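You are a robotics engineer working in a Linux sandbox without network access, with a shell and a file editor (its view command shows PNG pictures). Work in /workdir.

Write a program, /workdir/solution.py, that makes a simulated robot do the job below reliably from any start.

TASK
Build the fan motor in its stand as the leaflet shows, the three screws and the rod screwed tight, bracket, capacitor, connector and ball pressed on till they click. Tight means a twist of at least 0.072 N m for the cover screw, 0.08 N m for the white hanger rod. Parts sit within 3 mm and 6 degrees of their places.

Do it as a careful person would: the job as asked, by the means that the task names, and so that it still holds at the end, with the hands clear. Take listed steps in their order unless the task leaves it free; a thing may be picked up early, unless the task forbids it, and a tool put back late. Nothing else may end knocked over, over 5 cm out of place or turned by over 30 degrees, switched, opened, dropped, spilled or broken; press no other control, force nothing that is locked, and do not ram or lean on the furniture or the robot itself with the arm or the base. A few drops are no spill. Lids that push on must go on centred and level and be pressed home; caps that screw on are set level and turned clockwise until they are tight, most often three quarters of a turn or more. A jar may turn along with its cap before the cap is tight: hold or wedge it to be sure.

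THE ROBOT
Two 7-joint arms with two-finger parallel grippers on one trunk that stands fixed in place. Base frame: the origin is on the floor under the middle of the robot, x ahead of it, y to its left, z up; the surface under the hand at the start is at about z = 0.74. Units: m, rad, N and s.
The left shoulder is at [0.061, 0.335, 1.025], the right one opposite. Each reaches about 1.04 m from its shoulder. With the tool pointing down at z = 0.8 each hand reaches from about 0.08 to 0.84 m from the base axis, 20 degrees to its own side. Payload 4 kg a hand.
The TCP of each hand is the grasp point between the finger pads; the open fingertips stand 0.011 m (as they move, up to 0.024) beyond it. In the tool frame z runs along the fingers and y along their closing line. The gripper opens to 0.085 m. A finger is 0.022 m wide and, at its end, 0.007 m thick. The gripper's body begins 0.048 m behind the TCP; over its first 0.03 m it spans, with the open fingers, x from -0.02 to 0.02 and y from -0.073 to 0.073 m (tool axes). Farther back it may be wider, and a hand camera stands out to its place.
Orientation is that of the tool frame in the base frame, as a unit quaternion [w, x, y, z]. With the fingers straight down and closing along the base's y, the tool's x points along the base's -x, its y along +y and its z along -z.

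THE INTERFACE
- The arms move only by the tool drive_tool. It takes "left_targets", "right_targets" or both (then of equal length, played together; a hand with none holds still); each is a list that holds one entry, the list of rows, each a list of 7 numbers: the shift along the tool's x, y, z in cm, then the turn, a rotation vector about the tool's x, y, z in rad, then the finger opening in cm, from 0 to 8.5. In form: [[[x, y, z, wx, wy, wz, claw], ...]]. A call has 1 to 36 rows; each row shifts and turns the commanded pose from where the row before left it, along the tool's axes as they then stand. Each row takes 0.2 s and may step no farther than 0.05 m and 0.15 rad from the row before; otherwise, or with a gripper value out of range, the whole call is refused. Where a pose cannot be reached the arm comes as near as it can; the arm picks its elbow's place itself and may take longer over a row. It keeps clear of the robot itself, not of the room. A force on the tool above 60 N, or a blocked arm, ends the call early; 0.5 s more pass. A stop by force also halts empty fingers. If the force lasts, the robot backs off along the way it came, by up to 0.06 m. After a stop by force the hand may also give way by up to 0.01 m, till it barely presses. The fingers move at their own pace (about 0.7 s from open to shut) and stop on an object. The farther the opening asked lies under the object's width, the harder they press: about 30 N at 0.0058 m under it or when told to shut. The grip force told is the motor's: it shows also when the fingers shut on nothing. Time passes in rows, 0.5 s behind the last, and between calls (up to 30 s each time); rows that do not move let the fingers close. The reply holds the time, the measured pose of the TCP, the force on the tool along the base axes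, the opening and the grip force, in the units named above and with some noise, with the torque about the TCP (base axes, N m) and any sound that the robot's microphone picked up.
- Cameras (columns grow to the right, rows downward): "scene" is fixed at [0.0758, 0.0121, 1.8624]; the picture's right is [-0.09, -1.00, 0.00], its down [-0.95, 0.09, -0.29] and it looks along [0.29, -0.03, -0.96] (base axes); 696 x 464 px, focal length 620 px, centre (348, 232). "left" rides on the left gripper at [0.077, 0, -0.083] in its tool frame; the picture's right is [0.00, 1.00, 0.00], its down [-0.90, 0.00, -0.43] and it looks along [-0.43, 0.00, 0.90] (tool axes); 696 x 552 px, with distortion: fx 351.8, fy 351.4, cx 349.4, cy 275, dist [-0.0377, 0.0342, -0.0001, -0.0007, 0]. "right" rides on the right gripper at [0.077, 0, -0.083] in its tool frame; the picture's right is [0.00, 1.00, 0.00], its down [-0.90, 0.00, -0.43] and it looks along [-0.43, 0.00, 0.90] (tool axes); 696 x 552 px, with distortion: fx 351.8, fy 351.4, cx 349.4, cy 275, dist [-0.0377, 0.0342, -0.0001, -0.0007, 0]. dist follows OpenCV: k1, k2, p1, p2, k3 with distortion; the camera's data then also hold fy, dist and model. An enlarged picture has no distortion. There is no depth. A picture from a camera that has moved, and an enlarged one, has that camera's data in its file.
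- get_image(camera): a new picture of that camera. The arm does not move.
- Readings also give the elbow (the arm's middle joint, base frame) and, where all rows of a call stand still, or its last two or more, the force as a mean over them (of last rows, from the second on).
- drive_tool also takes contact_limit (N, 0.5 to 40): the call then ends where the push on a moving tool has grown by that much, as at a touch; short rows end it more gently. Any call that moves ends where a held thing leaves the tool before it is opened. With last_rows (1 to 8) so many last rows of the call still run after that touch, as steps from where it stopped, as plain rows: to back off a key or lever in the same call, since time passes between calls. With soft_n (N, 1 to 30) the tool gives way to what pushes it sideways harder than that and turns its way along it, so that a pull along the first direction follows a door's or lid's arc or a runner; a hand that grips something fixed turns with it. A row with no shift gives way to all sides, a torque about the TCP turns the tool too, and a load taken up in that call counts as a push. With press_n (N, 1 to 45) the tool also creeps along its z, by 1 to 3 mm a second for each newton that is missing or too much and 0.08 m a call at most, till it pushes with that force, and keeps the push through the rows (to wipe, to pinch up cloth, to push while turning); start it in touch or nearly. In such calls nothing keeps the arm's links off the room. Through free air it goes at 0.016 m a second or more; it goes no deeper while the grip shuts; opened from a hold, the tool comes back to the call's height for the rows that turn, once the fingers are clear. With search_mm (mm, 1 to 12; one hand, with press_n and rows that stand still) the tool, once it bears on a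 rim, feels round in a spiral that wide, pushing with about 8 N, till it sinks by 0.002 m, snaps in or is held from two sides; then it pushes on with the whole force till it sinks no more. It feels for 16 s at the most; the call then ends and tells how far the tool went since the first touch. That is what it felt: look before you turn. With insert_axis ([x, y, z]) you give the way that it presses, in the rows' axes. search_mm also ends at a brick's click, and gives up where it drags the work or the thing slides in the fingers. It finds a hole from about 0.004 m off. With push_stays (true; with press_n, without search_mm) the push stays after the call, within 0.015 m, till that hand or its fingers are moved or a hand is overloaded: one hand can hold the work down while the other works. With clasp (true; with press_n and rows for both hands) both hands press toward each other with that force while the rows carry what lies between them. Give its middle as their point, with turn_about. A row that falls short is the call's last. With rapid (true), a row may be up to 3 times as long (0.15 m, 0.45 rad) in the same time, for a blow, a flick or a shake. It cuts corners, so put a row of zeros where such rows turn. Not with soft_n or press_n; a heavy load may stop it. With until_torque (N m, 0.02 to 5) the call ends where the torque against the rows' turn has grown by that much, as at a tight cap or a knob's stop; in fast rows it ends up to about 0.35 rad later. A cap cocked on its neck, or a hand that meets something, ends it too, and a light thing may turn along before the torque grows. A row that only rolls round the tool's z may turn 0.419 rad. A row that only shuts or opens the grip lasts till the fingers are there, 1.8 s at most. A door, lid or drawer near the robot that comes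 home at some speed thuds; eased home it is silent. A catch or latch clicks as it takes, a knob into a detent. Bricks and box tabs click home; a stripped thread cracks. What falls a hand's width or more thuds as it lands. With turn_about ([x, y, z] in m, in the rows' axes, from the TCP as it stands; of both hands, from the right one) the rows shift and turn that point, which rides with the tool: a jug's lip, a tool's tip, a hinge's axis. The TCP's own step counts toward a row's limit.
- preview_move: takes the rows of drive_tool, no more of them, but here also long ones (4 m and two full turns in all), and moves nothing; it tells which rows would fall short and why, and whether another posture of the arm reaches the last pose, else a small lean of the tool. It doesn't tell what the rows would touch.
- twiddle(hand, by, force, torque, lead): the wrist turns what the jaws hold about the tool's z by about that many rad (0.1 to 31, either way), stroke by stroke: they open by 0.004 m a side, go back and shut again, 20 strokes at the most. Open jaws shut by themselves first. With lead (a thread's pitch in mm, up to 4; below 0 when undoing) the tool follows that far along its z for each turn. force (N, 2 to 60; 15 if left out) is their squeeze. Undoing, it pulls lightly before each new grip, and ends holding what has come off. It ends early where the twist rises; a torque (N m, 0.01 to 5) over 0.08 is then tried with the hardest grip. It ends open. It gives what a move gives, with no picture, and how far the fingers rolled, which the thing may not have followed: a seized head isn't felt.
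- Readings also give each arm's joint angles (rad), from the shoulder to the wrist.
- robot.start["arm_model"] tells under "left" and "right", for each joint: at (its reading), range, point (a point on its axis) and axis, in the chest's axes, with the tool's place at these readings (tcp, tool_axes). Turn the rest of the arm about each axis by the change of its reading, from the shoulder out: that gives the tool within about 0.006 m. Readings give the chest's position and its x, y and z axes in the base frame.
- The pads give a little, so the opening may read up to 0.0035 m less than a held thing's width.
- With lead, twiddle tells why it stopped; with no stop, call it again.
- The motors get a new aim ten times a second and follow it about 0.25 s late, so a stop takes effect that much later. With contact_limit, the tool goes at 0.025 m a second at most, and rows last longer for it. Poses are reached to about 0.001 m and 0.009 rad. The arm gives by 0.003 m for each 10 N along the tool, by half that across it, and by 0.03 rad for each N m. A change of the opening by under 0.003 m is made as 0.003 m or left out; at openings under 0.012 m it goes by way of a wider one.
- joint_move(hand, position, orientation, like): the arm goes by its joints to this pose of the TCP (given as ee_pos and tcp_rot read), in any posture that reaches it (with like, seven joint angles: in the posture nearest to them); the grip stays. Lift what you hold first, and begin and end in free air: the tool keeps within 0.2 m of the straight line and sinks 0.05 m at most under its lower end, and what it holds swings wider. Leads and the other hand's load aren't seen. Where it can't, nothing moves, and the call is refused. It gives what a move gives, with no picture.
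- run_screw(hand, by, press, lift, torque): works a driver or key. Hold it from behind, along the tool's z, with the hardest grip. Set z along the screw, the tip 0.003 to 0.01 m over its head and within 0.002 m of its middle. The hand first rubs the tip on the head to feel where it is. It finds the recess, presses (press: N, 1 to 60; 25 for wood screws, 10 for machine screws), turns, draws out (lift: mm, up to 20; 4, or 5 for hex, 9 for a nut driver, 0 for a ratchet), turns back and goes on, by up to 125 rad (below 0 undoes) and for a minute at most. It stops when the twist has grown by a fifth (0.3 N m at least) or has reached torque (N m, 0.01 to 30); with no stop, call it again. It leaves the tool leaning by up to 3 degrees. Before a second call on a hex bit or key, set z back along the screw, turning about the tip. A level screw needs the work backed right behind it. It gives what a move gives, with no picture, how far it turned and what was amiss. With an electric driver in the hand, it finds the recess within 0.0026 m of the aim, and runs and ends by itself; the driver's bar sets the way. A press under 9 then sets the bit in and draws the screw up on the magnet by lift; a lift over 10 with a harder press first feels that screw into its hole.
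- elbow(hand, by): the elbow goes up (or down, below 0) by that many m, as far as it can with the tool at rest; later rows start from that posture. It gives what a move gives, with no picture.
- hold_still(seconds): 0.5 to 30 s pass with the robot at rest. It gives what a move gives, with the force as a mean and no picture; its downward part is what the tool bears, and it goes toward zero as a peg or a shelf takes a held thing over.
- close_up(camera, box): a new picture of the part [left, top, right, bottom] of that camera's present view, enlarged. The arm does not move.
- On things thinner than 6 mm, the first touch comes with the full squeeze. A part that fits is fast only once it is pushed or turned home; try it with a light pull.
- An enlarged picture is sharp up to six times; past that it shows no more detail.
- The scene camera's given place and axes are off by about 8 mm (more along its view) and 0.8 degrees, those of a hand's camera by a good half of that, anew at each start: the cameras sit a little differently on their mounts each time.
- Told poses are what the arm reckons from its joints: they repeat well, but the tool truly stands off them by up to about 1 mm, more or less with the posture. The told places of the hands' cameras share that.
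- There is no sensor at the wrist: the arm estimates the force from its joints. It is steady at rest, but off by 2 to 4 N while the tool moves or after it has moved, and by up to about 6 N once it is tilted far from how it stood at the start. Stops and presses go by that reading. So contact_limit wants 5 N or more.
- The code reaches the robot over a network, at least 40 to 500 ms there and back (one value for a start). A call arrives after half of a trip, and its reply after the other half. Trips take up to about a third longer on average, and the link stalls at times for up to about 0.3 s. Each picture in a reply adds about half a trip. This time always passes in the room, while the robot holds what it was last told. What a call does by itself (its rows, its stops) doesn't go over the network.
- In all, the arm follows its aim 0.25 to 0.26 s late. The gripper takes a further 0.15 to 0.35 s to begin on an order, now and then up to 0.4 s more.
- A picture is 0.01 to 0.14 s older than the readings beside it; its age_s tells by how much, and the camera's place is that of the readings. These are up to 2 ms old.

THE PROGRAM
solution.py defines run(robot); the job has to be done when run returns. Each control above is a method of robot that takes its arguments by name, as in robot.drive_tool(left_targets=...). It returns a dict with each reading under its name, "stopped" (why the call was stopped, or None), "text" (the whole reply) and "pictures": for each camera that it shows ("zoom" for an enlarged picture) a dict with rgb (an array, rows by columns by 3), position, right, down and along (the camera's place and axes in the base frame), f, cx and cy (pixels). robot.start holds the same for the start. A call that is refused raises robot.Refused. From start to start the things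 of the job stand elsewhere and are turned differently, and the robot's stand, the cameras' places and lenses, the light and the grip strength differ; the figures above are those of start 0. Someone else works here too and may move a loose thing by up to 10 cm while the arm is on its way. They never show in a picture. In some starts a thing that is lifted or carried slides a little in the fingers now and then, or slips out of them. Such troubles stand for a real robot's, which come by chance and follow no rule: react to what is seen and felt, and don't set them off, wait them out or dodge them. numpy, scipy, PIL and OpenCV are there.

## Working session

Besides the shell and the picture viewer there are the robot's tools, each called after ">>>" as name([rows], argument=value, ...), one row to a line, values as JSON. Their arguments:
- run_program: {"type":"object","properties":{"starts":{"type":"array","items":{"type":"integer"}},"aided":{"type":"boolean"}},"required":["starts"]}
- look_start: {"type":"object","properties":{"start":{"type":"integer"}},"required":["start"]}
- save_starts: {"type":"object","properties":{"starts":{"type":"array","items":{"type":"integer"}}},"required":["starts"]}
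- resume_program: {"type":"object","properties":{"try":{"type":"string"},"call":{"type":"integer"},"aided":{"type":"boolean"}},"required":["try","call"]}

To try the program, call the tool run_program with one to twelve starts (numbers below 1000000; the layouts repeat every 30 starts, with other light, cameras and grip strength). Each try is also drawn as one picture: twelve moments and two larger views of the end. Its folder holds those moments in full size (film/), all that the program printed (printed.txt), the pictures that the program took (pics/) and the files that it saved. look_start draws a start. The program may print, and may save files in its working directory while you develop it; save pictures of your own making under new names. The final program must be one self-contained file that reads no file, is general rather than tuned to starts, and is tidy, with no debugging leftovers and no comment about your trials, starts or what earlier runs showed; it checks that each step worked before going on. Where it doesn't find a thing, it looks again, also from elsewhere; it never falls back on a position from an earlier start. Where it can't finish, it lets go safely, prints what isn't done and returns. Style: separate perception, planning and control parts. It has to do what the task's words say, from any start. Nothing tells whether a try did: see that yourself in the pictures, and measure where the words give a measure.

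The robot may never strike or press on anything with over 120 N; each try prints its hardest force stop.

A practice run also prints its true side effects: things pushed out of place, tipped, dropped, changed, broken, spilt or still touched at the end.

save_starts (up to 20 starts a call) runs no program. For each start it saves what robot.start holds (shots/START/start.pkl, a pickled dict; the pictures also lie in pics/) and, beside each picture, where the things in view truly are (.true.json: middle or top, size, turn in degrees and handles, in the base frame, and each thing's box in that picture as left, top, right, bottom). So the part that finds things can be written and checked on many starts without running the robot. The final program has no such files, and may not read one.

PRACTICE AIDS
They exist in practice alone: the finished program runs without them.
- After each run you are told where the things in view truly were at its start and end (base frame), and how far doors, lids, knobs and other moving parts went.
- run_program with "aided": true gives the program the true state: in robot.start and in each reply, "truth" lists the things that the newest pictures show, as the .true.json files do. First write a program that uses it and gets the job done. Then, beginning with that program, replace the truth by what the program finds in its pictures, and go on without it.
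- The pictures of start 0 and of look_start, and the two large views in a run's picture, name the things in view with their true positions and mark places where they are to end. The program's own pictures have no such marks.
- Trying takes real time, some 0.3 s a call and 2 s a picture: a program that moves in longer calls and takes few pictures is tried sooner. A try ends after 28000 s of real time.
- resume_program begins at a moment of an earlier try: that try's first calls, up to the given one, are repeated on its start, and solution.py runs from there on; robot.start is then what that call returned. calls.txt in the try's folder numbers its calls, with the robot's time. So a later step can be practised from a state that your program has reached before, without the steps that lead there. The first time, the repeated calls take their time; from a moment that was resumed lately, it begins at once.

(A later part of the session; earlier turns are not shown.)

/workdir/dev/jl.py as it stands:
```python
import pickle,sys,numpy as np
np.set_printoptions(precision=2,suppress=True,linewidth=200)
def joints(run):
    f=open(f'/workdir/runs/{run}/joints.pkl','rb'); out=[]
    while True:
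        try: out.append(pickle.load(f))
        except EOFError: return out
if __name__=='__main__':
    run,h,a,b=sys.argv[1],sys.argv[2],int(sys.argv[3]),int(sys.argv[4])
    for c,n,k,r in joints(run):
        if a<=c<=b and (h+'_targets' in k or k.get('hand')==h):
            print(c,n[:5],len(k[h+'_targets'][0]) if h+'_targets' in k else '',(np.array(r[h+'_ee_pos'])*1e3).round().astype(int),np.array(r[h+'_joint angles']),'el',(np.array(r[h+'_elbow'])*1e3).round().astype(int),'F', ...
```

>>> run_program(starts=[56,57,58,59,60,61,62,68,65,71,84,66], aided=true)

```text
start 56: the program ran to its end; ended at 2845 s after 1701 calls; force stops 0; side effects: none; picture: runs/037_start56/film.png
truly, at the start (base frame, m): ball bearing middle [0.288, 0.313, 0.753], turned -90.0 degrees; rotor ring middle [0.353, 0.533, 0.755], turned -90.0 degrees; wound stator middle [0.586, 0.534, 0.792], turned 11.0 degrees; brass spacer middle [0.288, 0.448, 0.753], turned -90.0 degrees; ball bearing middle [0.288, 0.383, 0.753], turned -90.0 degrees; upper motor cover middle [0.467, 0.368, 0.766], turned -90.0 degrees; black collar middle [0.272, -0.121, 0.757], turned -140.0 degrees; white bell cover middle [0.513, -0.028, 0.783], turned -90.0 degrees; cover screw middle [0.267, -0.198, 0.752], turned 34.0 degrees; cover screw middle [0.308, -0.174, 0.752], turned 70.0 degrees; clip bracket middle [0.413, -0.018, 0.755], turned -90.0 degrees; black box capacitor middle [0.322, -0.236, 0.756], turned 112.0 degrees; blue connector middle [0.409, -0.137, 0.757], turned -61.0 degrees; white hanger rod middle [0.528, -0.133, 0.807], turned -90.0 degrees; black hanger ball middle [0.51, -0.24, 0.759], turned 100.0 degrees; lower motor cover middle [0.427, 0.157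, 0.766], turned -90.0 degrees
truly, at the end (base frame, m): ball bearing middle [0.417, 0.157, 0.763], turned -18.0 degrees; rotor ring middle [0.417, 0.158, 0.781], turned -91.0 degrees; wound stator middle [0.417, 0.158, 0.812], turned 47.0 degrees; brass spacer middle [0.417, 0.157, 0.798], turned -69.0 degrees; ball bearing middle [0.417, 0.157, 0.808], turned -12.0 degrees; upper motor cover middle [0.427, 0.157, 0.799], turned -90.0 degrees; black collar middle [0.301, -0.133, 0.757], turned -140.0 degrees; white bell cover middle [0.513, -0.028, 0.783], turned -90.0 degrees; cover screw middle [0.356, -0.02, 0.751], turned 126.0 degrees; clip bracket middle [0.413, -0.018, 0.755], turned -90.0 degrees; black box capacitor middle [0.323, -0.236, 0.756], turned 110.0 degrees; blue connector middle [0.41, -0.137, 0.757], turned -61.0 degrees; white hanger rod middle [0.529, -0.133, 0.807], turned -90.0 degrees; black hanger ball middle [0.511, -0.24, 0.759], turned 100.0 degrees; yellow screwdriver middle [0.346, -0.103, 0.768], turned 90.0 degrees; motor parts board middle [0.413, 0.448, 0.75], turned -90.0 degrees
upper bearing: the left hand was stopped: stopped in row 6 (left hand): the held thing left the tool; the commanded pose is now the measured one
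screw 2: the left hand was stopped: stopped in row 4 (left hand): the held thing left the tool; the commanded pose is now the measured one
screw 2: the left hand was stopped: stopped in row 4 (left hand): the held thing left the tool; the commanded pose is now the measured one
screw 2: the left hand was stopped: stopped in row 12 (left hand): the held thing left the tool; the commanded pose is now the measured one
screw 3: the screw was not where it had been seen
screw 3: the screw was not where it had been seen
screw 3: the screw was not where it had been seen
screw 3: the screw was not where it had been seen
screw 3: the screw was not where it had been seen
screw 3: the screw was not where it had been seen
screw 3: the screw was not where it had been seen
screw 3: the screw was not where it had been seen
screw 3: the screw was not where it had been seen
screw 3: the screw was not where it had been seen
screw 3: the screw was not where it had been seen
screw 3: the screw was not where it had been seen
screw 3: the screw was not where it had been seen
screw 3: the screw was not where it had been seen
screw 3: the screw was not where it had been seen
screw 3: the screw was not where it had been seen
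giving up at the screw 3; not done: screw 3, collar, bracket, capacitor, connector, rod, bell, ball

start 57: the program ran to its end; ended at 1880 s after 928 calls; force stops 0; side effects: none; picture: runs/037_start57/film.png
truly, at the start (base frame, m): ball bearing middle [0.438, 0.163, 0.753], turned -90.0 degrees; rotor ring middle [0.503, 0.383, 0.755], turned -90.0 degrees; wound stator middle [0.653, 0.383, 0.802], turned -90.0 degrees; brass spacer middle [0.438, 0.298, 0.753], turned -90.0 degrees; ball bearing middle [0.438, 0.233, 0.753], turned -90.0 degrees; upper motor cover middle [0.617, 0.218, 0.766], turned -90.0 degrees; black collar middle [0.449, -0.348, 0.757], turned 9.0 degrees; white bell cover middle [0.663, -0.178, 0.783], turned -90.0 degrees; cover screw middle [0.413, -0.277, 0.752], turned 175.0 degrees; cover screw middle [0.441, -0.256, 0.752], turned 36.0 degrees; cover screw middle [0.487, -0.13, 0.751], turned -149.0 degrees; clip bracket middle [0.563, -0.168, 0.755], turned -90.0 degrees; black box capacitor middle [0.563, -0.248, 0.761], turned -90.0 degrees; blue connector middle [0.566, -0.359, 0.757], turned 80.0 degrees; white hanger rod middle [0.678, -0.283, 0.807], turned -90.0 degrees; black hanger ball middle [0.684, -0.365, 0.759], turned -54.0 degrees
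truly, at the end (base frame, m): ball bearing middle [0.569, 0.007, 0.763], turned -7.0 degrees; rotor ring middle [0.569, 0.007, 0.781], turned -30.0 degrees; wound stator middle [0.569, 0.007, 0.812], turned -30.0 degrees; brass spacer middle [0.569, 0.007, 0.798], turned -29.0 degrees; ball bearing middle [0.568, 0.007, 0.808], turned -25.0 degrees; upper motor cover middle [0.578, 0.007, 0.799], turned -90.0 degrees; black collar middle [0.569, 0.007, 0.823], turned -46.0 degrees; white bell cover middle [0.569, 0.007, 0.859], turned -170.0 degrees; cover screw middle [0.529, 0.074, 0.786], turned 93.0 degrees; cover screw middle [0.529, -0.061, 0.786], turned 52.0 degrees; cover screw middle [0.646, 0.007, 0.786], turned 177.0 degrees; clip bracket middle [0.569, 0.007, 0.839], turned -90.0 degrees; black box capacitor middle [0.569, 0.033, 0.848], turned 91.0 degrees; blue connector middle [0.569, -0.019, 0.844], turned -90.0 degrees; white hanger rod middle [0.569, 0.007, 0.905], turned -143.0 degrees; black hanger ball middle [0.569, 0.007, 0.958], turned -114.0 degrees

start 58: the program ran to its end; ended at 2091 s after 1011 calls; force stops 0; side effects: none; picture: runs/037_start58/film.png
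truly, at the start (base frame, m): ball bearing middle [0.288, 0.263, 0.753], turned -90.0 degrees; rotor ring middle [0.353, 0.483, 0.755], turned -90.0 degrees; wound stator middle [0.503, 0.483, 0.802], turned -90.0 degrees; brass spacer middle [0.404, 0.574, 0.75], turned 155.0 degrees; ball bearing middle [0.288, 0.333, 0.753], turned -90.0 degrees; upper motor cover middle [0.467, 0.318, 0.766], turned -90.0 degrees; black collar middle [0.293, -0.213, 0.757], turned 55.0 degrees; white bell cover middle [0.513, -0.078, 0.783], turned -90.0 degrees; cover screw middle [0.331, -0.028, 0.752], turned 163.0 degrees; cover screw middle [0.311, -0.162, 0.752], turned 5.0 degrees; cover screw middle [0.288, -0.118, 0.758], turned -90.0 degrees; clip bracket middle [0.413, -0.068, 0.755], turned -90.0 degrees; black box capacitor middle [0.413, -0.148, 0.761], turned -90.0 degrees; blue connector middle [0.417, -0.312, 0.757], turned 56.0 degrees; white hanger rod middle [0.528, -0.183, 0.807], turned -90.0 degrees; black hanger ball middle [0.46, -0.23, 0.759], turned 141.0 degrees
truly, at the end (base frame, m): rotor ring middle [0.419, 0.108, 0.781], turned -88.0 degrees; wound stator middle [0.419, 0.108, 0.812], turned -48.0 degrees; upper motor cover middle [0.428, 0.107, 0.799], turned -90.0 degrees; white bell cover middle [0.419, 0.108, 0.859], turned -170.0 degrees; clip bracket middle [0.419, 0.108, 0.839], turned -90.0 degrees; white hanger rod middle [0.419, 0.108, 0.905], turned -149.0 degrees; black hanger ball middle [0.419, 0.108, 0.958], turned 82.0 degrees; yellow screwdriver middle [0.345, -0.152, 0.768], turned 90.0 degrees; motor parts board middle [0.413, 0.397, 0.75], turned -90.0 degrees; hanger parts board middle [0.413, -0.183, 0.752], turned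 -90.0 degrees
spacer: the fingers missed the spacer
upper cover: the left hand was stopped: stopped in row 3 (left hand): the held thing left the tool; the commanded pose is now the measured one
upper cover: the left hand was stopped: stopped in row 5 (left hand): the held thing left the tool; the commanded pose is now the measured one
screw 3: the right hand was stopped: stopped in row 5 (right hand): the held thing left the tool; the commanded pose is now the measured one
connector: the right hand was stopped: stopped in row 16 (right hand): the held thing left the tool; the commanded pose is now the measured one

start 59: the program ran to its end; ended at 1983 s after 908 calls; force stops 0; side effects: none; picture: runs/037_start59/film.png
truly, at the start (base frame, m): ball bearing middle [0.388, 0.163, 0.753], turned -90.0 degrees; rotor ring middle [0.453, 0.383, 0.755], turned -90.0 degrees; wound stator middle [0.603, 0.383, 0.802], turned -90.0 degrees; brass spacer middle [0.608, 0.482, 0.745], turned 1.0 degrees; ball bearing middle [0.388, 0.233, 0.753], turned -90.0 degrees; upper motor cover middle [0.567, 0.218, 0.766], turned -90.0 degrees; black collar middle [0.388, -0.283, 0.757], turned -90.0 degrees; white bell cover middle [0.613, -0.178, 0.783], turned -90.0 degrees; cover screw middle [0.404, -0.329, 0.752], turned 179.0 degrees; cover screw middle [0.427, -0.13, 0.751], turned -18.0 degrees; cover screw middle [0.388, -0.218, 0.758], turned -90.0 degrees; clip bracket middle [0.513, -0.168, 0.755], turned -90.0 degrees; black box capacitor middle [0.513, -0.248, 0.761], turned -90.0 degrees; blue connector middle [0.464, -0.393, 0.757], turned 90.0 degrees; white hanger rod middle [0.628, -0.283, 0.807], turned -90.0 degrees; black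 hanger ball middle [0.623, -0.411, 0.759], turned -89.0 degrees
truly, at the end (base frame, m): ball bearing middle [0.519, 0.007, 0.763], turned -8.0 degrees; rotor ring middle [0.519, 0.007, 0.781], turned -31.0 degrees; wound stator middle [0.519, 0.007, 0.812], turned -30.0 degrees; brass spacer middle [0.519, 0.007, 0.798], turned -39.0 degrees; ball bearing middle [0.519, 0.007, 0.808], turned -23.0 degrees; upper motor cover middle [0.528, 0.007, 0.799], turned -90.0 degrees; white bell cover middle [0.52, 0.007, 0.859], turned -150.0 degrees; cover screw middle [0.48, 0.075, 0.786], turned 137.0 degrees; clip bracket middle [0.519, 0.007, 0.839], turned -91.0 degrees; white hanger rod middle [0.519, 0.007, 0.905], turned -149.0 degrees; black hanger ball middle [0.519, 0.007, 0.958], turned -130.0 degrees; yellow screwdriver middle [0.446, -0.252, 0.768], turned 90.0 degrees; motor parts board middle [0.513, 0.298, 0.75], turned -90.0 degrees; hanger parts board middle [0.513, -0.283, 0.752], turned -90.0 degrees

start 60: the program ran to its end; ended at 2135 s after 895 calls; force stops 0; side effects: none; picture: runs/037_start60/film.png
truly, at the start (base frame, m): ball bearing middle [0.338, 0.163, 0.753], turned -90.0 degrees; rotor ring middle [0.403, 0.383, 0.755], turned -90.0 degrees; wound stator middle [0.634, 0.405, 0.792], turned 64.0 degrees; brass spacer middle [0.338, 0.298, 0.753], turned -90.0 degrees; ball bearing middle [0.338, 0.233, 0.753], turned -90.0 degrees; upper motor cover middle [0.517, 0.218, 0.766], turned -90.0 degrees; black collar middle [0.339, -0.338, 0.757], turned 119.0 degrees; white bell cover middle [0.563, -0.178, 0.783], turned -90.0 degrees; cover screw middle [0.401, -0.124, 0.752], turned 44.0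 degrees; cover screw middle [0.338, -0.183, 0.758], turned -90.0 degrees; cover screw middle [0.324, -0.245, 0.752], turned 39.0 degrees; clip bracket middle [0.463, -0.168, 0.755], turned -90.0 degrees; black box capacitor middle [0.463, -0.248, 0.761], turned -90.0 degrees; blue connector middle [0.514, -0.264, 0.757], turned -25.0 degrees; white hanger rod middle [0.578, -0.283, 0.807], turned -90.0 degrees; black hanger ball middle [0.596, -0.419, 0.759], turned -119.0 degrees
truly, at the end (base frame, m): ball bearing middle [0.468, 0.007, 0.763], turned -7.0 degrees; rotor ring middle [0.467, 0.006, 0.781], turned -30.0 degrees; wound stator middle [0.468, 0.007, 0.812], turned 109.0 degrees; brass spacer middle [0.468, 0.007, 0.798], turned -29.0 degrees; ball bearing middle [0.468, 0.007, 0.808], turned -28.0 degrees; upper motor cover middle [0.477, 0.006, 0.799], turned -90.0 degrees; white bell cover middle [0.468, 0.007, 0.859], turned -150.0 degrees; cover screw middle [0.429, 0.074, 0.786], turned 163.0 degrees; cover screw middle [0.546, 0.007, 0.786], turned -23.0 degrees; clip bracket middle [0.468, 0.007, 0.839], turned -90.0 degrees; black box capacitor middle [0.468, 0.033, 0.848], turned 90.0 degrees; blue connector middle [0.468, -0.019, 0.844], turned 89.0 degrees; white hanger rod middle [0.468, 0.007, 0.905], turned -148.0 degrees; black hanger ball middle [0.468, 0.007, 0.958], turned -159.0 degrees; yellow screwdriver middle [0.396, -0.252, 0.768], turned 90.0 degrees; motor parts board middle [0.463, 0.298, 0.75], turned -90.0 degrees

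start 61: the program ran to its end; ended at 2051 s after 1023 calls; force stops 0; side effects: none; picture: runs/037_start61/film.png
truly, at the start (base frame, m): ball bearing middle [0.438, 0.313, 0.753], turned -90.0 degrees; rotor ring middle [0.503, 0.533, 0.755], turned -90.0 degrees; wound stator middle [0.653, 0.533, 0.802], turned -90.0 degrees; brass spacer middle [0.389, 0.513, 0.745], turned -25.0 degrees; ball bearing middle [0.438, 0.383, 0.753], turned -90.0 degrees; upper motor cover middle [0.617, 0.368, 0.766], turned -90.0 degrees; black collar middle [0.421, -0.185, 0.757], turned 21.0 degrees; white bell cover middle [0.663, -0.028, 0.783], turned -90.0 degrees; cover screw middle [0.458, -0.17, 0.752], turned -155.0 degrees; cover screw middle [0.43, 0.029, 0.751], turned -38.0 degrees; cover screw middle [0.446, -0.231, 0.752], turned -151.0 degrees; clip bracket middle [0.563, -0.018, 0.755], turned -90.0 degrees; black box capacitor middle [0.563, -0.098, 0.761], turned -90.0 degrees; blue connector middle [0.503, -0.251, 0.757], turned 15.0 degrees; white hanger rod middle [0.678, -0.133, 0.807], turned -90.0 degrees; black hanger ball middle [0.562, -0.222, 0.759], turned 50.0 degrees
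truly, at the end (base frame, m): ball bearing middle [0.568, 0.157, 0.763], turned -29.0 degrees; rotor ring middle [0.568, 0.157, 0.781], turned -50.0 degrees; wound stator middle [0.568, 0.157, 0.812], turned -49.0 degrees; brass spacer middle [0.568, 0.157, 0.798], turned 59.0 degrees; ball bearing middle [0.568, 0.157, 0.808], turned -45.0 degrees; upper motor cover middle [0.577, 0.156, 0.799], turned -90.0 degrees; white bell cover middle [0.568, 0.157, 0.859], turned -90.0 degrees; cover screw middle [0.529, 0.089, 0.786], turned 47.0 degrees; clip bracket middle [0.568, 0.157, 0.839], turned -90.0 degrees; black box capacitor middle [0.568, 0.183, 0.848], turned 90.0 degrees; white hanger rod middle [0.568, 0.157, 0.905], turned -69.0 degrees; black hanger ball middle [0.568, 0.157, 0.958], turned 50.0 degrees; yellow screwdriver middle [0.496, -0.102, 0.768], turned 90.0 degrees
collar: the collar was not where it had been seen

start 62: the program ran to its end; ended at 2513 s after 1121 calls; force stops 0; side effects: pressed on wallx- with the arm or base; picture: runs/037_start62/film.png
truly, at the start (base frame, m): ball bearing middle [0.438, 0.263, 0.753], turned -90.0 degrees; rotor ring middle [0.503, 0.483, 0.755], turned -90.0 degrees; wound stator middle [0.733, 0.475, 0.796], turned 114.0 degrees; brass spacer middle [0.397, 0.471, 0.75], turned -136.0 degrees; ball bearing middle [0.438, 0.333, 0.753], turned -90.0 degrees; upper motor cover middle [0.617, 0.318, 0.766], turned -90.0 degrees; black collar middle [0.413, -0.073, 0.757], turned 139.0 degrees; white bell cover middle [0.663, -0.078, 0.783], turned -90.0 degrees; cover screw middle [0.551, -0.142, 0.752], turned 83.0 degrees; cover screw middle [0.422, -0.226, 0.752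], turned -91.0 degrees; cover screw middle [0.443, -0.199, 0.752], turned -3.0 degrees; clip bracket middle [0.563, -0.068, 0.755], turned -90.0 degrees; black box capacitor middle [0.443, -0.252, 0.756], turned 84.0 degrees; blue connector middle [0.567, -0.3, 0.757], turned -87.0 degrees; white hanger rod middle [0.678, -0.183, 0.807], turned -90.0 degrees; black hanger ball middle [0.639, -0.287, 0.759], turned 11.0 degrees
truly, at the end (base frame, m): ball bearing middle [0.568, 0.107, 0.763], turned -34.0 degrees; rotor ring middle [0.567, 0.107, 0.781], turned -70.0 degrees; wound stator middle [0.568, 0.107, 0.812], turned 163.0 degrees; brass spacer middle [0.568, 0.108, 0.798], turned -75.0 degrees; ball bearing middle [0.567, 0.107, 0.808], turned -29.0 degrees; upper motor cover middle [0.576, 0.107, 0.799], turned -90.0 degrees; black collar middle [0.568, 0.107, 0.823], turned 142.0 degrees; white bell cover middle [0.567, 0.107, 0.859], turned -70.0 degrees; cover screw middle [0.646, 0.107, 0.786], turned 33.0 degrees; cover screw middle [0.529, 0.04, 0.786], turned -82.0 degrees; clip bracket middle [0.568, 0.107, 0.839], turned -90.0 degrees; white hanger rod middle [0.568, 0.107, 0.905], turned -108.0 degrees; black hanger ball middle [0.568, 0.107, 0.958], turned 32.0 degrees; yellow screwdriver middle [0.496, -0.152, 0.768], turned 90.0 degrees; motor parts board middle [0.563, 0.398, 0.75], turned -90.0 degrees; hanger parts board middle [0.563, -0.183, 0.752], turned -90.0 degrees
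screw 2: the fingers met something at the screw
screw 2: the fingers met something at the screw
bracket: the bracket has moved
capacitor: the right hand was stopped: stopped in row 2 (right hand): the arm was blocked (upper arm on something outside); the commanded pose is now the measured one
capacitor: the right hand cannot reach [ 0.6 -0.2  0.8]

start 68: the program ran to its end; ended at 2039 s after 940 calls; force stops 0; side effects: none; picture: runs/037_start68/film.png
truly, at the start (base frame, m): ball bearing middle [0.288, 0.213, 0.753], turned -90.0 degrees; rotor ring middle [0.353, 0.433, 0.755], turned -90.0 degrees; wound stator middle [0.582, 0.463, 0.792], turned -88.0 degrees; brass spacer middle [0.288, 0.348, 0.753], turned -90.0 degrees; upper motor cover middle [0.467, 0.268, 0.766], turned -90.0 degrees; black collar middle [0.297, -0.298, 0.757], turned -35.0 degrees; white bell cover middle [0.513, -0.128, 0.783], turned -90.0 degrees; cover screw middle [0.288, -0.098, 0.758], turned -90.0 degrees; cover screw middle [0.272, -0.258, 0.752], turned 138.0 degrees; cover screw middle [0.262, -0.198, 0.752], turned 125.0 degrees; clip bracket middle [0.413, -0.118, 0.755], turned -90.0 degrees; black box capacitor middle [0.413, -0.198, 0.761], turned -90.0 degrees; blue connector middle [0.464, -0.229, 0.757], turned 89.0 degrees; white hanger rod middle [0.528, -0.233, 0.807], turned -90.0 degrees; black hanger ball middle [0.358, -0.348, 0.759], turned -108.0 degrees; lower motor cover middle [0.427, 0.057, 0.766], turned -90.0 degrees
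truly, at the end (base frame, m): ball bearing middle [0.419, 0.057, 0.808], turned -24.0 degrees; rotor ring middle [0.418, 0.057, 0.781], turned -68.0 degrees; wound stator middle [0.419, 0.057, 0.812], turned -47.0 degrees; brass spacer middle [0.419, 0.058, 0.798], turned -29.0 degrees; upper motor cover middle [0.428, 0.057, 0.799], turned -90.0 degrees; white bell cover middle [0.419, 0.058, 0.859], turned -169.0 degrees; cover screw middle [0.496, 0.057, 0.786], turned -47.0 degrees; cover screw middle [0.379, 0.124, 0.786], turned 107.0 degrees; cover screw middle [0.38, -0.011, 0.786], turned 102.0 degrees; clip bracket middle [0.419, 0.057, 0.839], turned -90.0 degrees; black box capacitor middle [0.419, 0.083, 0.848], turned 90.0 degrees; blue connector middle [0.419, 0.031, 0.844], turned 90.0 degrees; white hanger rod middle [0.419, 0.057, 0.905], turned -147.0 degrees; black hanger ball middle [0.419, 0.057, 0.958], turned -128.0 degrees; yellow screwdriver middle [0.346, -0.202, 0.768], turned 90.0 degrees; motor parts board middle [0.413, 0.348, 0.75], turned -90.0 degrees
lower bearing: the bearing has moved
lower bearing: the bearing was not where it had been seen

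start 65: the program ran to its end; ended at 1923 s after 917 calls; force stops 0; side effects: none; picture: runs/037_start65/film.png
truly, at the start (base frame, m): ball bearing middle [0.388, 0.213, 0.753], turned -90.0 degrees; rotor ring middle [0.453, 0.433, 0.755], turned -90.0 degrees; wound stator middle [0.738, 0.397, 0.792], turned -175.0 degrees; brass spacer middle [0.388, 0.348, 0.753], turned -90.0 degrees; ball bearing middle [0.388, 0.283, 0.753], turned -90.0 degrees; upper motor cover middle [0.567, 0.268, 0.766], turned -90.0 degrees; black collar middle [0.375, -0.32, 0.757], turned 172.0 degrees; white bell cover middle [0.613, -0.128, 0.783], turned -90.0 degrees; cover screw middle [0.388, -0.098, 0.758], turned -90.0 degrees; cover screw middle [0.388, -0.133, 0.758], turned -90.0 degrees; cover screw middle [0.409, -0.268, 0.752], turned -52.0 degrees; clip bracket middle [0.513, -0.118, 0.755], turned -90.0 degrees; black box capacitor middle [0.513, -0.198, 0.761], turned -90.0 degrees; blue connector middle [0.528, -0.304, 0.757], turned 157.0 degrees; white hanger rod middle [0.628, -0.233, 0.807], turned -90.0 degrees; black hanger ball middle [0.473, -0.366, 0.759], turned 26.0 degrees
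truly, at the end (base frame, m): ball bearing middle [0.518, 0.057, 0.763], turned -32.0 degrees; rotor ring middle [0.518, 0.057, 0.781], turned -70.0 degrees; wound stator middle [0.518, 0.057, 0.812], turned 165.0 degrees; brass spacer middle [0.518, 0.057, 0.798], turned -30.0 degrees; ball bearing middle [0.518, 0.057, 0.808], turned -23.0 degrees; upper motor cover middle [0.527, 0.057, 0.799], turned -89.0 degrees; white bell cover middle [0.517, 0.058, 0.859], turned -109.0 degrees; cover screw middle [0.479, 0.124, 0.786], turned -57.0 degrees; cover screw middle [0.596, 0.057, 0.786], turned -55.0 degrees; clip bracket middle [0.518, 0.057, 0.839], turned -90.0 degrees; black box capacitor middle [0.518, 0.083, 0.848], turned 90.0 degrees; white hanger rod middle [0.518, 0.057, 0.905], turned -105.0 degrees; black hanger ball middle [0.518, 0.057, 0.958], turned -34.0 degrees; yellow screwdriver middle [0.446, -0.202, 0.768], turned 90.0 degrees; hanger parts board middle [0.513, -0.232, 0.752], turned -90.0 degrees; motor parts board middle [0.513, 0.348, 0.75], turned -90.0 degrees
bracket: the fingers missed the bracket
rod: the rod has slipped from the fingers
bell: the right hand was stopped: stopped in row 5 (right hand): the held thing left the tool; the commanded pose is now the measured one

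start 71: the program ran to its end; ended at 2273 s after 936 calls; force stops 0; side effects: none; picture: runs/037_start71/film.png
truly, at the start (base frame, m): ball bearing middle [0.438, 0.163, 0.753], turned -90.0 degrees; rotor ring middle [0.503, 0.383, 0.755], turned -90.0 degrees; wound stator middle [0.653, 0.383, 0.802], turned -90.0 degrees; brass spacer middle [0.438, 0.298, 0.753], turned -90.0 degrees; ball bearing middle [0.396, 0.391, 0.751], turned -81.0 degrees; upper motor cover middle [0.617, 0.218, 0.766], turned -90.0 degrees; black collar middle [0.439, -0.256, 0.757], turned 0.0 degrees; white bell cover middle [0.663, -0.178, 0.783], turned -90.0 degrees; cover screw middle [0.438, -0.148, 0.758], turned -90.0 degrees; cover screw middle [0.481, -0.129, 0.751], turned 65.0 degrees; cover screw middle [0.549, -0.231, 0.751], turned 55.0 degrees; clip bracket middle [0.563, -0.168, 0.755], turned -90.0 degrees; black box capacitor middle [0.43, -0.103, 0.753], turned 90.0 degrees; blue connector middle [0.622, -0.269, 0.757], turned 112.0 degrees; white hanger rod middle [0.678, -0.283, 0.807], turned -90.0 degrees; black hanger ball middle [0.7, -0.383, 0.759], turned -150.0 degrees
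truly, at the end (base frame, m): ball bearing middle [0.568, 0.007, 0.763], turned -8.0 degrees; rotor ring middle [0.568, 0.006, 0.781], turned -31.0 degrees; wound stator middle [0.569, 0.007, 0.812], turned -29.0 degrees; brass spacer middle [0.569, 0.006, 0.798], turned -29.0 degrees; ball bearing middle [0.568, 0.007, 0.808], turned -44.0 degrees; upper motor cover middle [0.577, 0.007, 0.799], turned -90.0 degrees; black collar middle [0.568, 0.007, 0.823], turned -122.0 degrees; white bell cover middle [0.569, 0.007, 0.859], turned -150.0 degrees; cover screw middle [0.646, 0.007, 0.786], turned -22.0 degrees; cover screw middle [0.529, 0.074, 0.786], turned 112.0 degrees; cover screw middle [0.529, -0.061, 0.786], turned -95.0 degrees; clip bracket middle [0.569, 0.007, 0.839], turned -89.0 degrees; black box capacitor middle [0.568, 0.033, 0.848], turned -89.0 degrees; blue connector middle [0.569, -0.019, 0.844], turned 90.0 degrees; white hanger rod middle [0.569, 0.007, 0.905], turned -148.0 degrees; black hanger ball middle [0.569, 0.007, 0.958], turned 150.0 degrees
screw 2: the right hand was stopped: stopped in row 17 (right hand): the held thing left the tool; the commanded pose is now the measured one
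screw 3: the screw was not where it had been seen

start 84: the program ran to its end; ended at 2129 s after 951 calls; force stops 0; side effects: none; picture: runs/037_start84/film.png
truly, at the start (base frame, m): ball bearing middle [0.438, 0.313, 0.753], turned -90.0 degrees; rotor ring middle [0.503, 0.533, 0.755], turned -90.0 degrees; wound stator middle [0.772, 0.545, 0.792], turned -138.0 degrees; brass spacer middle [0.438, 0.448, 0.753], turned -90.0 degrees; ball bearing middle [0.438, 0.383, 0.753], turned -90.0 degrees; upper motor cover middle [0.617, 0.368, 0.766], turned -90.0 degrees; black collar middle [0.451, -0.185, 0.757], turned -89.0 degrees; white bell cover middle [0.663, -0.028, 0.783], turned -90.0 degrees; cover screw middle [0.438, 0.002, 0.758], turned -90.0 degrees; cover screw middle [0.435, -0.126, 0.752], turned -153.0 degrees; cover screw middle [0.438, -0.068, 0.758], turned -90.0 degrees; clip bracket middle [0.563, -0.018, 0.755], turned -90.0 degrees; black box capacitor middle [0.563, -0.098, 0.761], turned -90.0 degrees; blue connector middle [0.563, -0.251, 0.757], turned -54.0 degrees; white hanger rod middle [0.678, -0.133, 0.807], turned -90.0 degrees; black hanger ball middle [0.657, -0.186, 0.759], turned 89.0 degrees
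truly, at the end (base frame, m): ball bearing middle [0.569, 0.158, 0.763], turned -30.0 degrees; rotor ring middle [0.568, 0.158, 0.781], turned -50.0 degrees; wound stator middle [0.569, 0.158, 0.812], turned -97.0 degrees; brass spacer middle [0.569, 0.158, 0.798], turned -51.0 degrees; ball bearing middle [0.569, 0.158, 0.808], turned -45.0 degrees; upper motor cover middle [0.577, 0.158, 0.799], turned -90.0 degrees; white bell cover middle [0.569, 0.159, 0.859], turned -36.0 degrees; cover screw middle [0.647, 0.158, 0.786], turned 70.0 degrees; cover screw middle [0.53, 0.09, 0.786], turned 71.0 degrees; cover screw middle [0.53, 0.225, 0.786], turned 160.0 degrees; clip bracket middle [0.569, 0.158, 0.839], turned -90.0 degrees; black box capacitor middle [0.569, 0.184, 0.848], turned 90.0 degrees; white hanger rod middle [0.569, 0.158, 0.905], turned -69.0 degrees; black hanger ball middle [0.569, 0.158, 0.958], turned 90.0 degrees; yellow screwdriver middle [0.495, -0.102, 0.768], turned 90.0 degrees; motor parts board middle [0.563, 0.448, 0.75], turned -90.0 degrees
collar: the collar has moved
collar: the collar was not where it had been seen
bell: the right hand was stopped: stopped in row 5 (right hand): the held thing left the tool; the commanded pose is now the measured one

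start 66: the program ran to its end; ended at 1914 s after 923 calls; force stops 0; side effects: none; picture: runs/037_start66/film.png
truly, at the start (base frame, m): ball bearing middle [0.338, 0.113, 0.753], turned -90.0 degrees; rotor ring middle [0.403, 0.333, 0.755], turned -90.0 degrees; wound stator middle [0.553, 0.333, 0.802], turned -90.0 degrees; brass spacer middle [0.289, 0.379, 0.745], turned 70.0 degrees; ball bearing middle [0.338, 0.183, 0.753], turned -90.0 degrees; upper motor cover middle [0.517, 0.168, 0.766], turned -90.0 degrees; black collar middle [0.333, -0.415, 0.757], turned 94.0 degrees; white bell cover middle [0.563, -0.228, 0.783], turned -90.0 degrees; cover screw middle [0.338, -0.198, 0.758], turned -90.0 degrees; cover screw middle [0.371, -0.436, 0.752], turned -144.0 degrees; cover screw middle [0.342, -0.359, 0.752], turned -147.0 degrees; clip bracket middle [0.463, -0.218, 0.755], turned -90.0 degrees; black box capacitor middle [0.328, -0.307, 0.756], turned 4.0 degrees; blue connector middle [0.499, -0.398, 0.757], turned 32.0 degrees; white hanger rod middle [0.578, -0.333, 0.807], turned -90.0 degrees; black hanger ball middle [0.562, -0.419, 0.759], turned -110.0 degrees
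truly, at the end (base frame, m): ball bearing middle [0.467, -0.044, 0.763], turned 9.0 degrees; rotor ring middle [0.467, -0.043, 0.781], turned -29.0 degrees; wound stator middle [0.467, -0.044, 0.812], turned -33.0 degrees; ball bearing middle [0.467, -0.044, 0.808], turned 0.0 degrees; upper motor cover middle [0.477, -0.044, 0.799], turned -90.0 degrees; white bell cover middle [0.467, -0.044, 0.859], turned -111.0 degrees; cover screw middle [0.545, -0.044, 0.786], turned -21.0 degrees; cover screw middle [0.428, -0.111, 0.786], turned 49.0 degrees; cover screw middle [0.428, 0.024, 0.786], turned 118.0 degrees; clip bracket middle [0.467, -0.044, 0.839], turned -89.0 degrees; black box capacitor middle [0.467, -0.018, 0.848], turned -89.0 degrees; blue connector middle [0.467, -0.07, 0.844], turned 91.0 degrees; white hanger rod middle [0.467, -0.044, 0.905], turned -149.0 degrees; black hanger ball middle [0.467, -0.044, 0.958], turned -151.0 degrees; yellow screwdriver middle [0.395, -0.302, 0.768], turned 90.0 degrees; motor parts board middle [0.463, 0.248, 0.75], turned -90.0 degrees
bell: the right hand was stopped: stopped in row 5 (right hand): the held thing left the tool; the commanded pose is now the measured one
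```

```bash
cd /workdir; grep -n "PRINT\|=====" runs/037_start62/log.txt | cut -c1-150 | sed -n 8,22p; n=$(grep "arm was blocked" runs/037_start62/log.txt | head -1 | awk '{print $1}'); W=190 dev/lg 037_start62 $((n-30)) $((n+40)) "xxx" ; python3 dev/jl.py 037_start62 right $((n-16)) $((n+22))
```

```text
111: 380   821 ===== screw 2 cpu 62 03:05
116: 395   849 PRINT screw 2: the fingers met something at the screw 
121: 408   867 PRINT screw 2: the fingers met something at the screw 
165: 537  1194 ===== screw 3 cpu 69 03:13
209: 676  1524 ===== collar cpu 73 03:19
221: 714  1609 ===== bracket cpu 84 03:20
228: 734  1649 PRINT bracket: the bracket has moved 
244: 775  1736 ===== capacitor cpu 95 03:22
256: 805  1790 PRINT capacitor: the right hand was stopped: stopped in row 2 (right hand): the arm was blocked (upper arm on something outside); the c
267: 826  1827 PRINT capacitor: the right hand cannot reach [ 0.6 -0.2  0.8] 
309: 933  2033 ===== connector cpu 112 03:25
322: 970  2102 ===== rod cpu 113 03:26
342:1044  2354 ===== bell cpu 118 03:32
353:1080  2432 ===== ball cpu 130 03:33
 775 1736 inspect bracket miss (0.5 0.3 0.0) [0.74, 0.77] free (0.1 0.7 0.3) tilt 1.6 [0.73, 0.78] yaw -0.2 truth d(-0.3 -0.4 0.1) t0 y-90.0
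 775 1736 ===== capacitor cpu 95 03:22
 781 1746 examined right capacitor q 0.68 (443.2 -252.3 756.1) tilt 90.0 yaw 4.4 moved (-0.5 -0.2 0.0) truth d(0.2 -0.3 0.1) t90 y80.0
 781 1746 grasp shift right in footing (0 0.0 26.6) lean 0 tilt 0 roll -7 open 40.00
 785 1752 hover (-0.6 0.2 0.0) edge 0.85
 786 1755 sank right left 0.10 at (443.2 -252.5 774.8)
 788 1758 picked opening 26.00 in hand (0 -13.0 18.9) grip 36.70
 793 1769 sank right left 12.00 at (593.4 -198.4 775.0)
 795 1772 laid down (593.4 -198.4 756.1) tilt 90.0 yaw -44.9
 801 1778 examined right capacitor q 0.63 (593.8 -198.2 756.1) tilt 90.0 yaw -44.7 moved (0.5 0.2 0) truth d(-0.2 -0.2 0.1) t90 y37.0
 801 1778 grasp right right in footing (0.0 -19.4 25.4) lean 45 tilt 45 roll 51 open 48.00
 804 1788 !! elbow ['elbow']
 805 1790 !! drive_tool ['stopped in row 2 (right hand): the arm was blocked (upper arm on something outside); the commanded pose is now the measured one']
 805 1790 PRINT capacitor: the right hand was stopped: stopped in row 2 (right hand): the arm was blocked (upper arm on something outside); the commanded pose is now the measured one 
 806 1791 MISSED aim right (580.9 -202.5 868.4) (0.1 -6.0 -4.5) [-0.4 0.6 -0.5 2. -1.1 0.1 1.8]
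 813 1800 examined right capacitor q 0.75 (593.7 -197.9 756.1) tilt 90.0 yaw -44.8 moved (-0.1 0.3 0.0) truth d(-0.3 0.1 0.1) t90 y37.0
 813 1800 grasp right right in footing (0.0 -19.4 25.4) lean 45 tilt 45 roll 51 open 48.00
 816 1808 !! elbow ['elbow']
 818 1811 !! elbow ['elbow']
 820 1812 hover (0.2 0.4 0.0) edge 0.96
 821 1816 sank right left 0.20 at (580.6 -211.4 773.7)
 823 1820 picked opening 34.00 in hand (9.7 0 35.2) grip 36.90
 825 1826 MISSED aim right (560.1 -198.3 829.9) (8.2 -3.1 -0.9) [ 1. 1.9 2.2 2.3 -2.3 2.1 3.1]
 826 1827 MISSED aim right (560.1 -198.3 829.9) (8.8 -1.9 -1.7) [ 1. 2. 2.2 2.3 -2.3 2.1 3.1]
 826 1827 PRINT capacitor: the right hand cannot reach [ 0.6 -0.2 0.8] 
 828 1832 MISSED aim right (568.9 -200.2 1120.0) (2.1 1.1 -279.3) [ 1. 1.9 2.2 2.3 -2.3 2.1 3.1]
 829 1832 MISSED aim right (568.9 -200.2 1120.0) (2.9 2.5 -271.9) [ 1. 1.9 2.2 2.3 -2.3 2.1 3.1]
 831 1835 !! elbow ['elbow']
 833 1837 !! elbow ['elbow']
 835 1840 !! elbow ['elbow']
 837 1843 !! elbow ['elbow']
 839 1846 !! elbow ['elbow']
 843 1853 sank right left 11.80 at (594.8 -197.0 773.9)
 845 1857 laid down (608.0 -183.6 756.0) tilt 90.3 yaw -45.2
789 drive 2 [ 444 -252  846] [ 0.37  0.48  0.24  1.99 -0.17  0.69  0.05] el [ 244 -265 1398] F [1 0 0] o26.0
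790 drive 9 [ 594 -197  845] [ 0.51  0.79  0.47  1.42 -0.39  1.02 -0.73] el [ 326 -190 1320] F [0 0 0] o26.0
791 drive 1 [ 594 -198  806] [ 0.49  0.84  0.45  1.46 -0.41  0.94 -0.71] el [ 341 -186 1303] F [1 0 0] o26.0
792 drive 13 [ 594 -198  775] [ 0.48  0.89  0.43  1.47 -0.43  0.87 -0.7 ] el [ 354 -184 1288] F [ 1 -1  1] o26.0
793 drive 6 [ 594 -198  775] [ 0.48  0.89  0.43  1.47 -0.43  0.87 -0.7 ] el [ 354 -184 1288] F [1 0 0] o26.0
794 drive 2 [ 594 -198  775] [ 0.48  0.89  0.43  1.47 -0.43  0.87 -0.7 ] el [ 354 -184 1288] F [1 0 0] o33.5
795 drive 5 [ 593 -198  805] [ 0.49  0.84  0.44  1.46 -0.41  0.93 -0.72] el [ 341 -187 1303] F [ 1 -1  0] o34.0
796 drive 2 [ 594 -198  869] [ 0.5   0.75  0.47  1.4  -0.36  1.07 -0.75] el [ 317 -196 1330] F [1 0 0] o60.0
797 drive 9 [ 558 -194  868] [ 0.44  0.67  0.29  1.52 -0.22  0.98 -0.19] el [ 299 -223 1354] F [1 0 1] o60.0
799 drive 2 [ 623 -201  869] [ 0.37  0.8   0.28  1.26 -0.23  1.12 -0.17] el [ 343 -226 1318] F [-1 -1  0] o59.6
800 drive 3 [ 623 -201  843] [ 0.37  0.83  0.28  1.29 -0.23  1.06 -0.17] el [ 352 -224 1309] F [1 0 1] o59.6
802 drive 2 [ 623 -201  843] [ 0.37  0.83  0.28  1.29 -0.23  1.06 -0.17] el [ 352 -224 1309] F [ 1 -1  1] o47.6
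803 drive 11 [ 591 -209  844] [-0.39  0.7  -0.56  1.96 -0.44  0.15  1.01] el [ 307 -438 1348] F [ 0 -1  1] o47.6
804 elbow  [ 591 -209  843] [-0.2   0.64 -0.28  1.96 -1.09  0.28  1.61] el [ 305 -386 1362] F [ 0 -2  0] o47.6
805 drive 2 [ 581 -202  844] [-0.51  0.76 -0.73  2.04 -1.2  -0.02  1.99] el [ 307 -477 1332] F [0 6 3] o47.6
806 drive 1 [ 581 -208  864] [-0.4   0.64 -0.54  2.03 -1.11  0.14  1.82] el [ 286 -431 1365] F [ 0 -1  1] o59.6
807 drive 1 [ 581 -202  869] [-0.43  0.65 -0.59  2.03 -1.12  0.13  1.84] el [ 285 -439 1363] F [ 0 -1  0] o59.6
808 drive 13 [ 583 -231  869] [ 0.34  0.69  0.27  1.46 -0.2   1.01  1.22] el [ 317 -245 1347] F [1 0 0] o59.6
810 drive 1 [ 583 -231  889] [ 0.34  0.67  0.27  1.44 -0.19  1.05  1.21] el [ 309 -248 1354] F [1 0 1] o59.6
811 drive 5 [ 609 -154  889] [ 0.44  0.76  0.25  1.25 -0.19  1.15  1.07] el [ 327 -211 1327] F [0 0 1] o59.6
812 drive 3 [ 608 -156  869] [ 0.43  0.78  0.25  1.28 -0.2   1.1   1.07] el [ 333 -210 1322] F [0 0 1] o60.0
814 drive 2 [ 608 -156  869] [ 0.43  0.78  0.25  1.28 -0.2   1.1   1.07] el [ 333 -210 1322] F [1 0 1] o48.0
815 drive 9 [ 584 -203  868] [-0.46  0.67 -0.63  2.02 -1.    0.12  1.87] el [ 288 -451 1357] F [-1  0  0] o48.0
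816 elbow  [ 584 -203  868] [-0.27  0.6  -0.34  2.03 -1.38  0.29  2.19] el [ 286 -398 1373] F [-1  1  0] o48.0
817 drive 2 [ 580 -212  869] [-0.42  0.65 -0.44  2.1  -1.79  0.35  2.64] el [ 289 -438 1361] F [-1  0 -1] o48.0
818 elbow  [ 580 -211  869] [-0.34  0.63 -0.33  2.1  -1.77  0.42  2.6 ] el [ 290 -418 1366] F [-1  0  0] o48.0
819 drive 4 [ 581 -211  803] [-0.21  0.78 -0.14  2.12 -2.05  0.57  2.9 ] el [ 348 -396 1325] F [ 0  0 -1] o47.6
821 drive 10 [ 581 -211  774] [-0.08  0.85  0.04  2.12 -2.08  0.71  2.91] el [ 375 -359 1303] F [-1 -1  2] o48.0
822 drive 2 [ 581 -211  774] [-0.08  0.85  0.04  2.12 -2.08  0.71  2.91] el [ 374 -359 1303] F [-1 -1  2] o34.0
823 drive 5 [ 580 -211  804] [-0.09  0.77  0.02  2.13 -2.    0.67  2.81] el [ 350 -361 1328] F [0 0 1] o34.0
824 drive 1 [ 581 -211  830] [-0.1   0.7   0.01  2.13 -1.92  0.63  2.71] el [ 328 -362 1347] F [0 0 1] o34.0
825 drive 24 [ 569 -201  829] [ 0.95  1.94  2.16  2.31 -2.32  2.05  3.06] el [298 -21 867] F [0 0 1] o34.0
826 drive 2 [ 569 -200  829] [ 0.95  1.97  2.19  2.31 -2.33  2.05  3.06] el [295 -24 857] F [-1 -1  1] o34.0
```

```bash
cd /workdir && n=$(grep "===== screw 3" runs/037_start56/log.txt | head -1 | awk '{print $1}'); W=170 dev/lg 037_start56 $((n-1)) $((n+330)) "spotted" | head -60; grep "recognised" runs/037_start56/log.txt | head -1 | cut -c1-500
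```

```text
 738 1402 sank left left 7.20 at (378.4 224.9 819.7)
 739 1402 gauged -0.80
 739 1402 ===== screw 3 cpu 88 03:13
 742 1411 swung left (330.0 665.7 1059.8) [-0.9 0.3 0. 1.5 -0. 1.4 0. ]
 748 1418 recognised 0 of 1 
 768 1445 recognised 1 of 1 screw 0.30 303,-136;
 782 1463 recognised 0 of 1 
 802 1490 recognised 0 of 1 
 816 1523 !! elbow ['elbow']
 852 1569 recognised 0 of 1 
 852 1569 PRINT screw 3: the screw was not where it had been seen 
 860 1584 recognised 1 of 1 screw 0.53 294,-131;
 872 1599 recognised 0 of 1 
 892 1626 recognised 1 of 1 screw 0.53 293,-134;
 892 1626 PRINT screw 3: the screw was not where it had been seen 
 906 1647 recognised 0 of 1 
 911 1656 !! elbow ['elbow']
 927 1676 recognised 0 of 1 
 929 1685 !! elbow ['elbow']
 977 1757 recognised 1 of 1 screw 0.34 307,-145;
 977 1757 PRINT screw 3: the screw was not where it had been seen 
 991 1779 recognised 0 of 1 
1011 1806 recognised 0 of 1 
1025 1840 !! elbow ['elbow']
1040 1859 !! elbow ['elbow']
1062 1888 recognised 0 of 1 
1062 1888 PRINT screw 3: the screw was not where it had been seen 
  64   125 recognised 18 of 18 screwdriver 0.65 345,-100; upper cover 0.88 457,367; stator 0.69 585,533; bell 0.82 511,-29; rotor ring 0.98 352,532; rod 0.63 528,-133; screw strip 0.50 288,-33; bracket 0.76 412,-18; ball 0.78 510,-240; capacitor 0.81 322,-236; connector 0.76 408,-137; bearing 0.94 287,381; bearing 0.89 287,311; collar 0.83 272,-121; spacer 0.88 287,446; screw 0.79 287,-69; screw 0.63 268,-199; screw 0.53 307,-175;
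```

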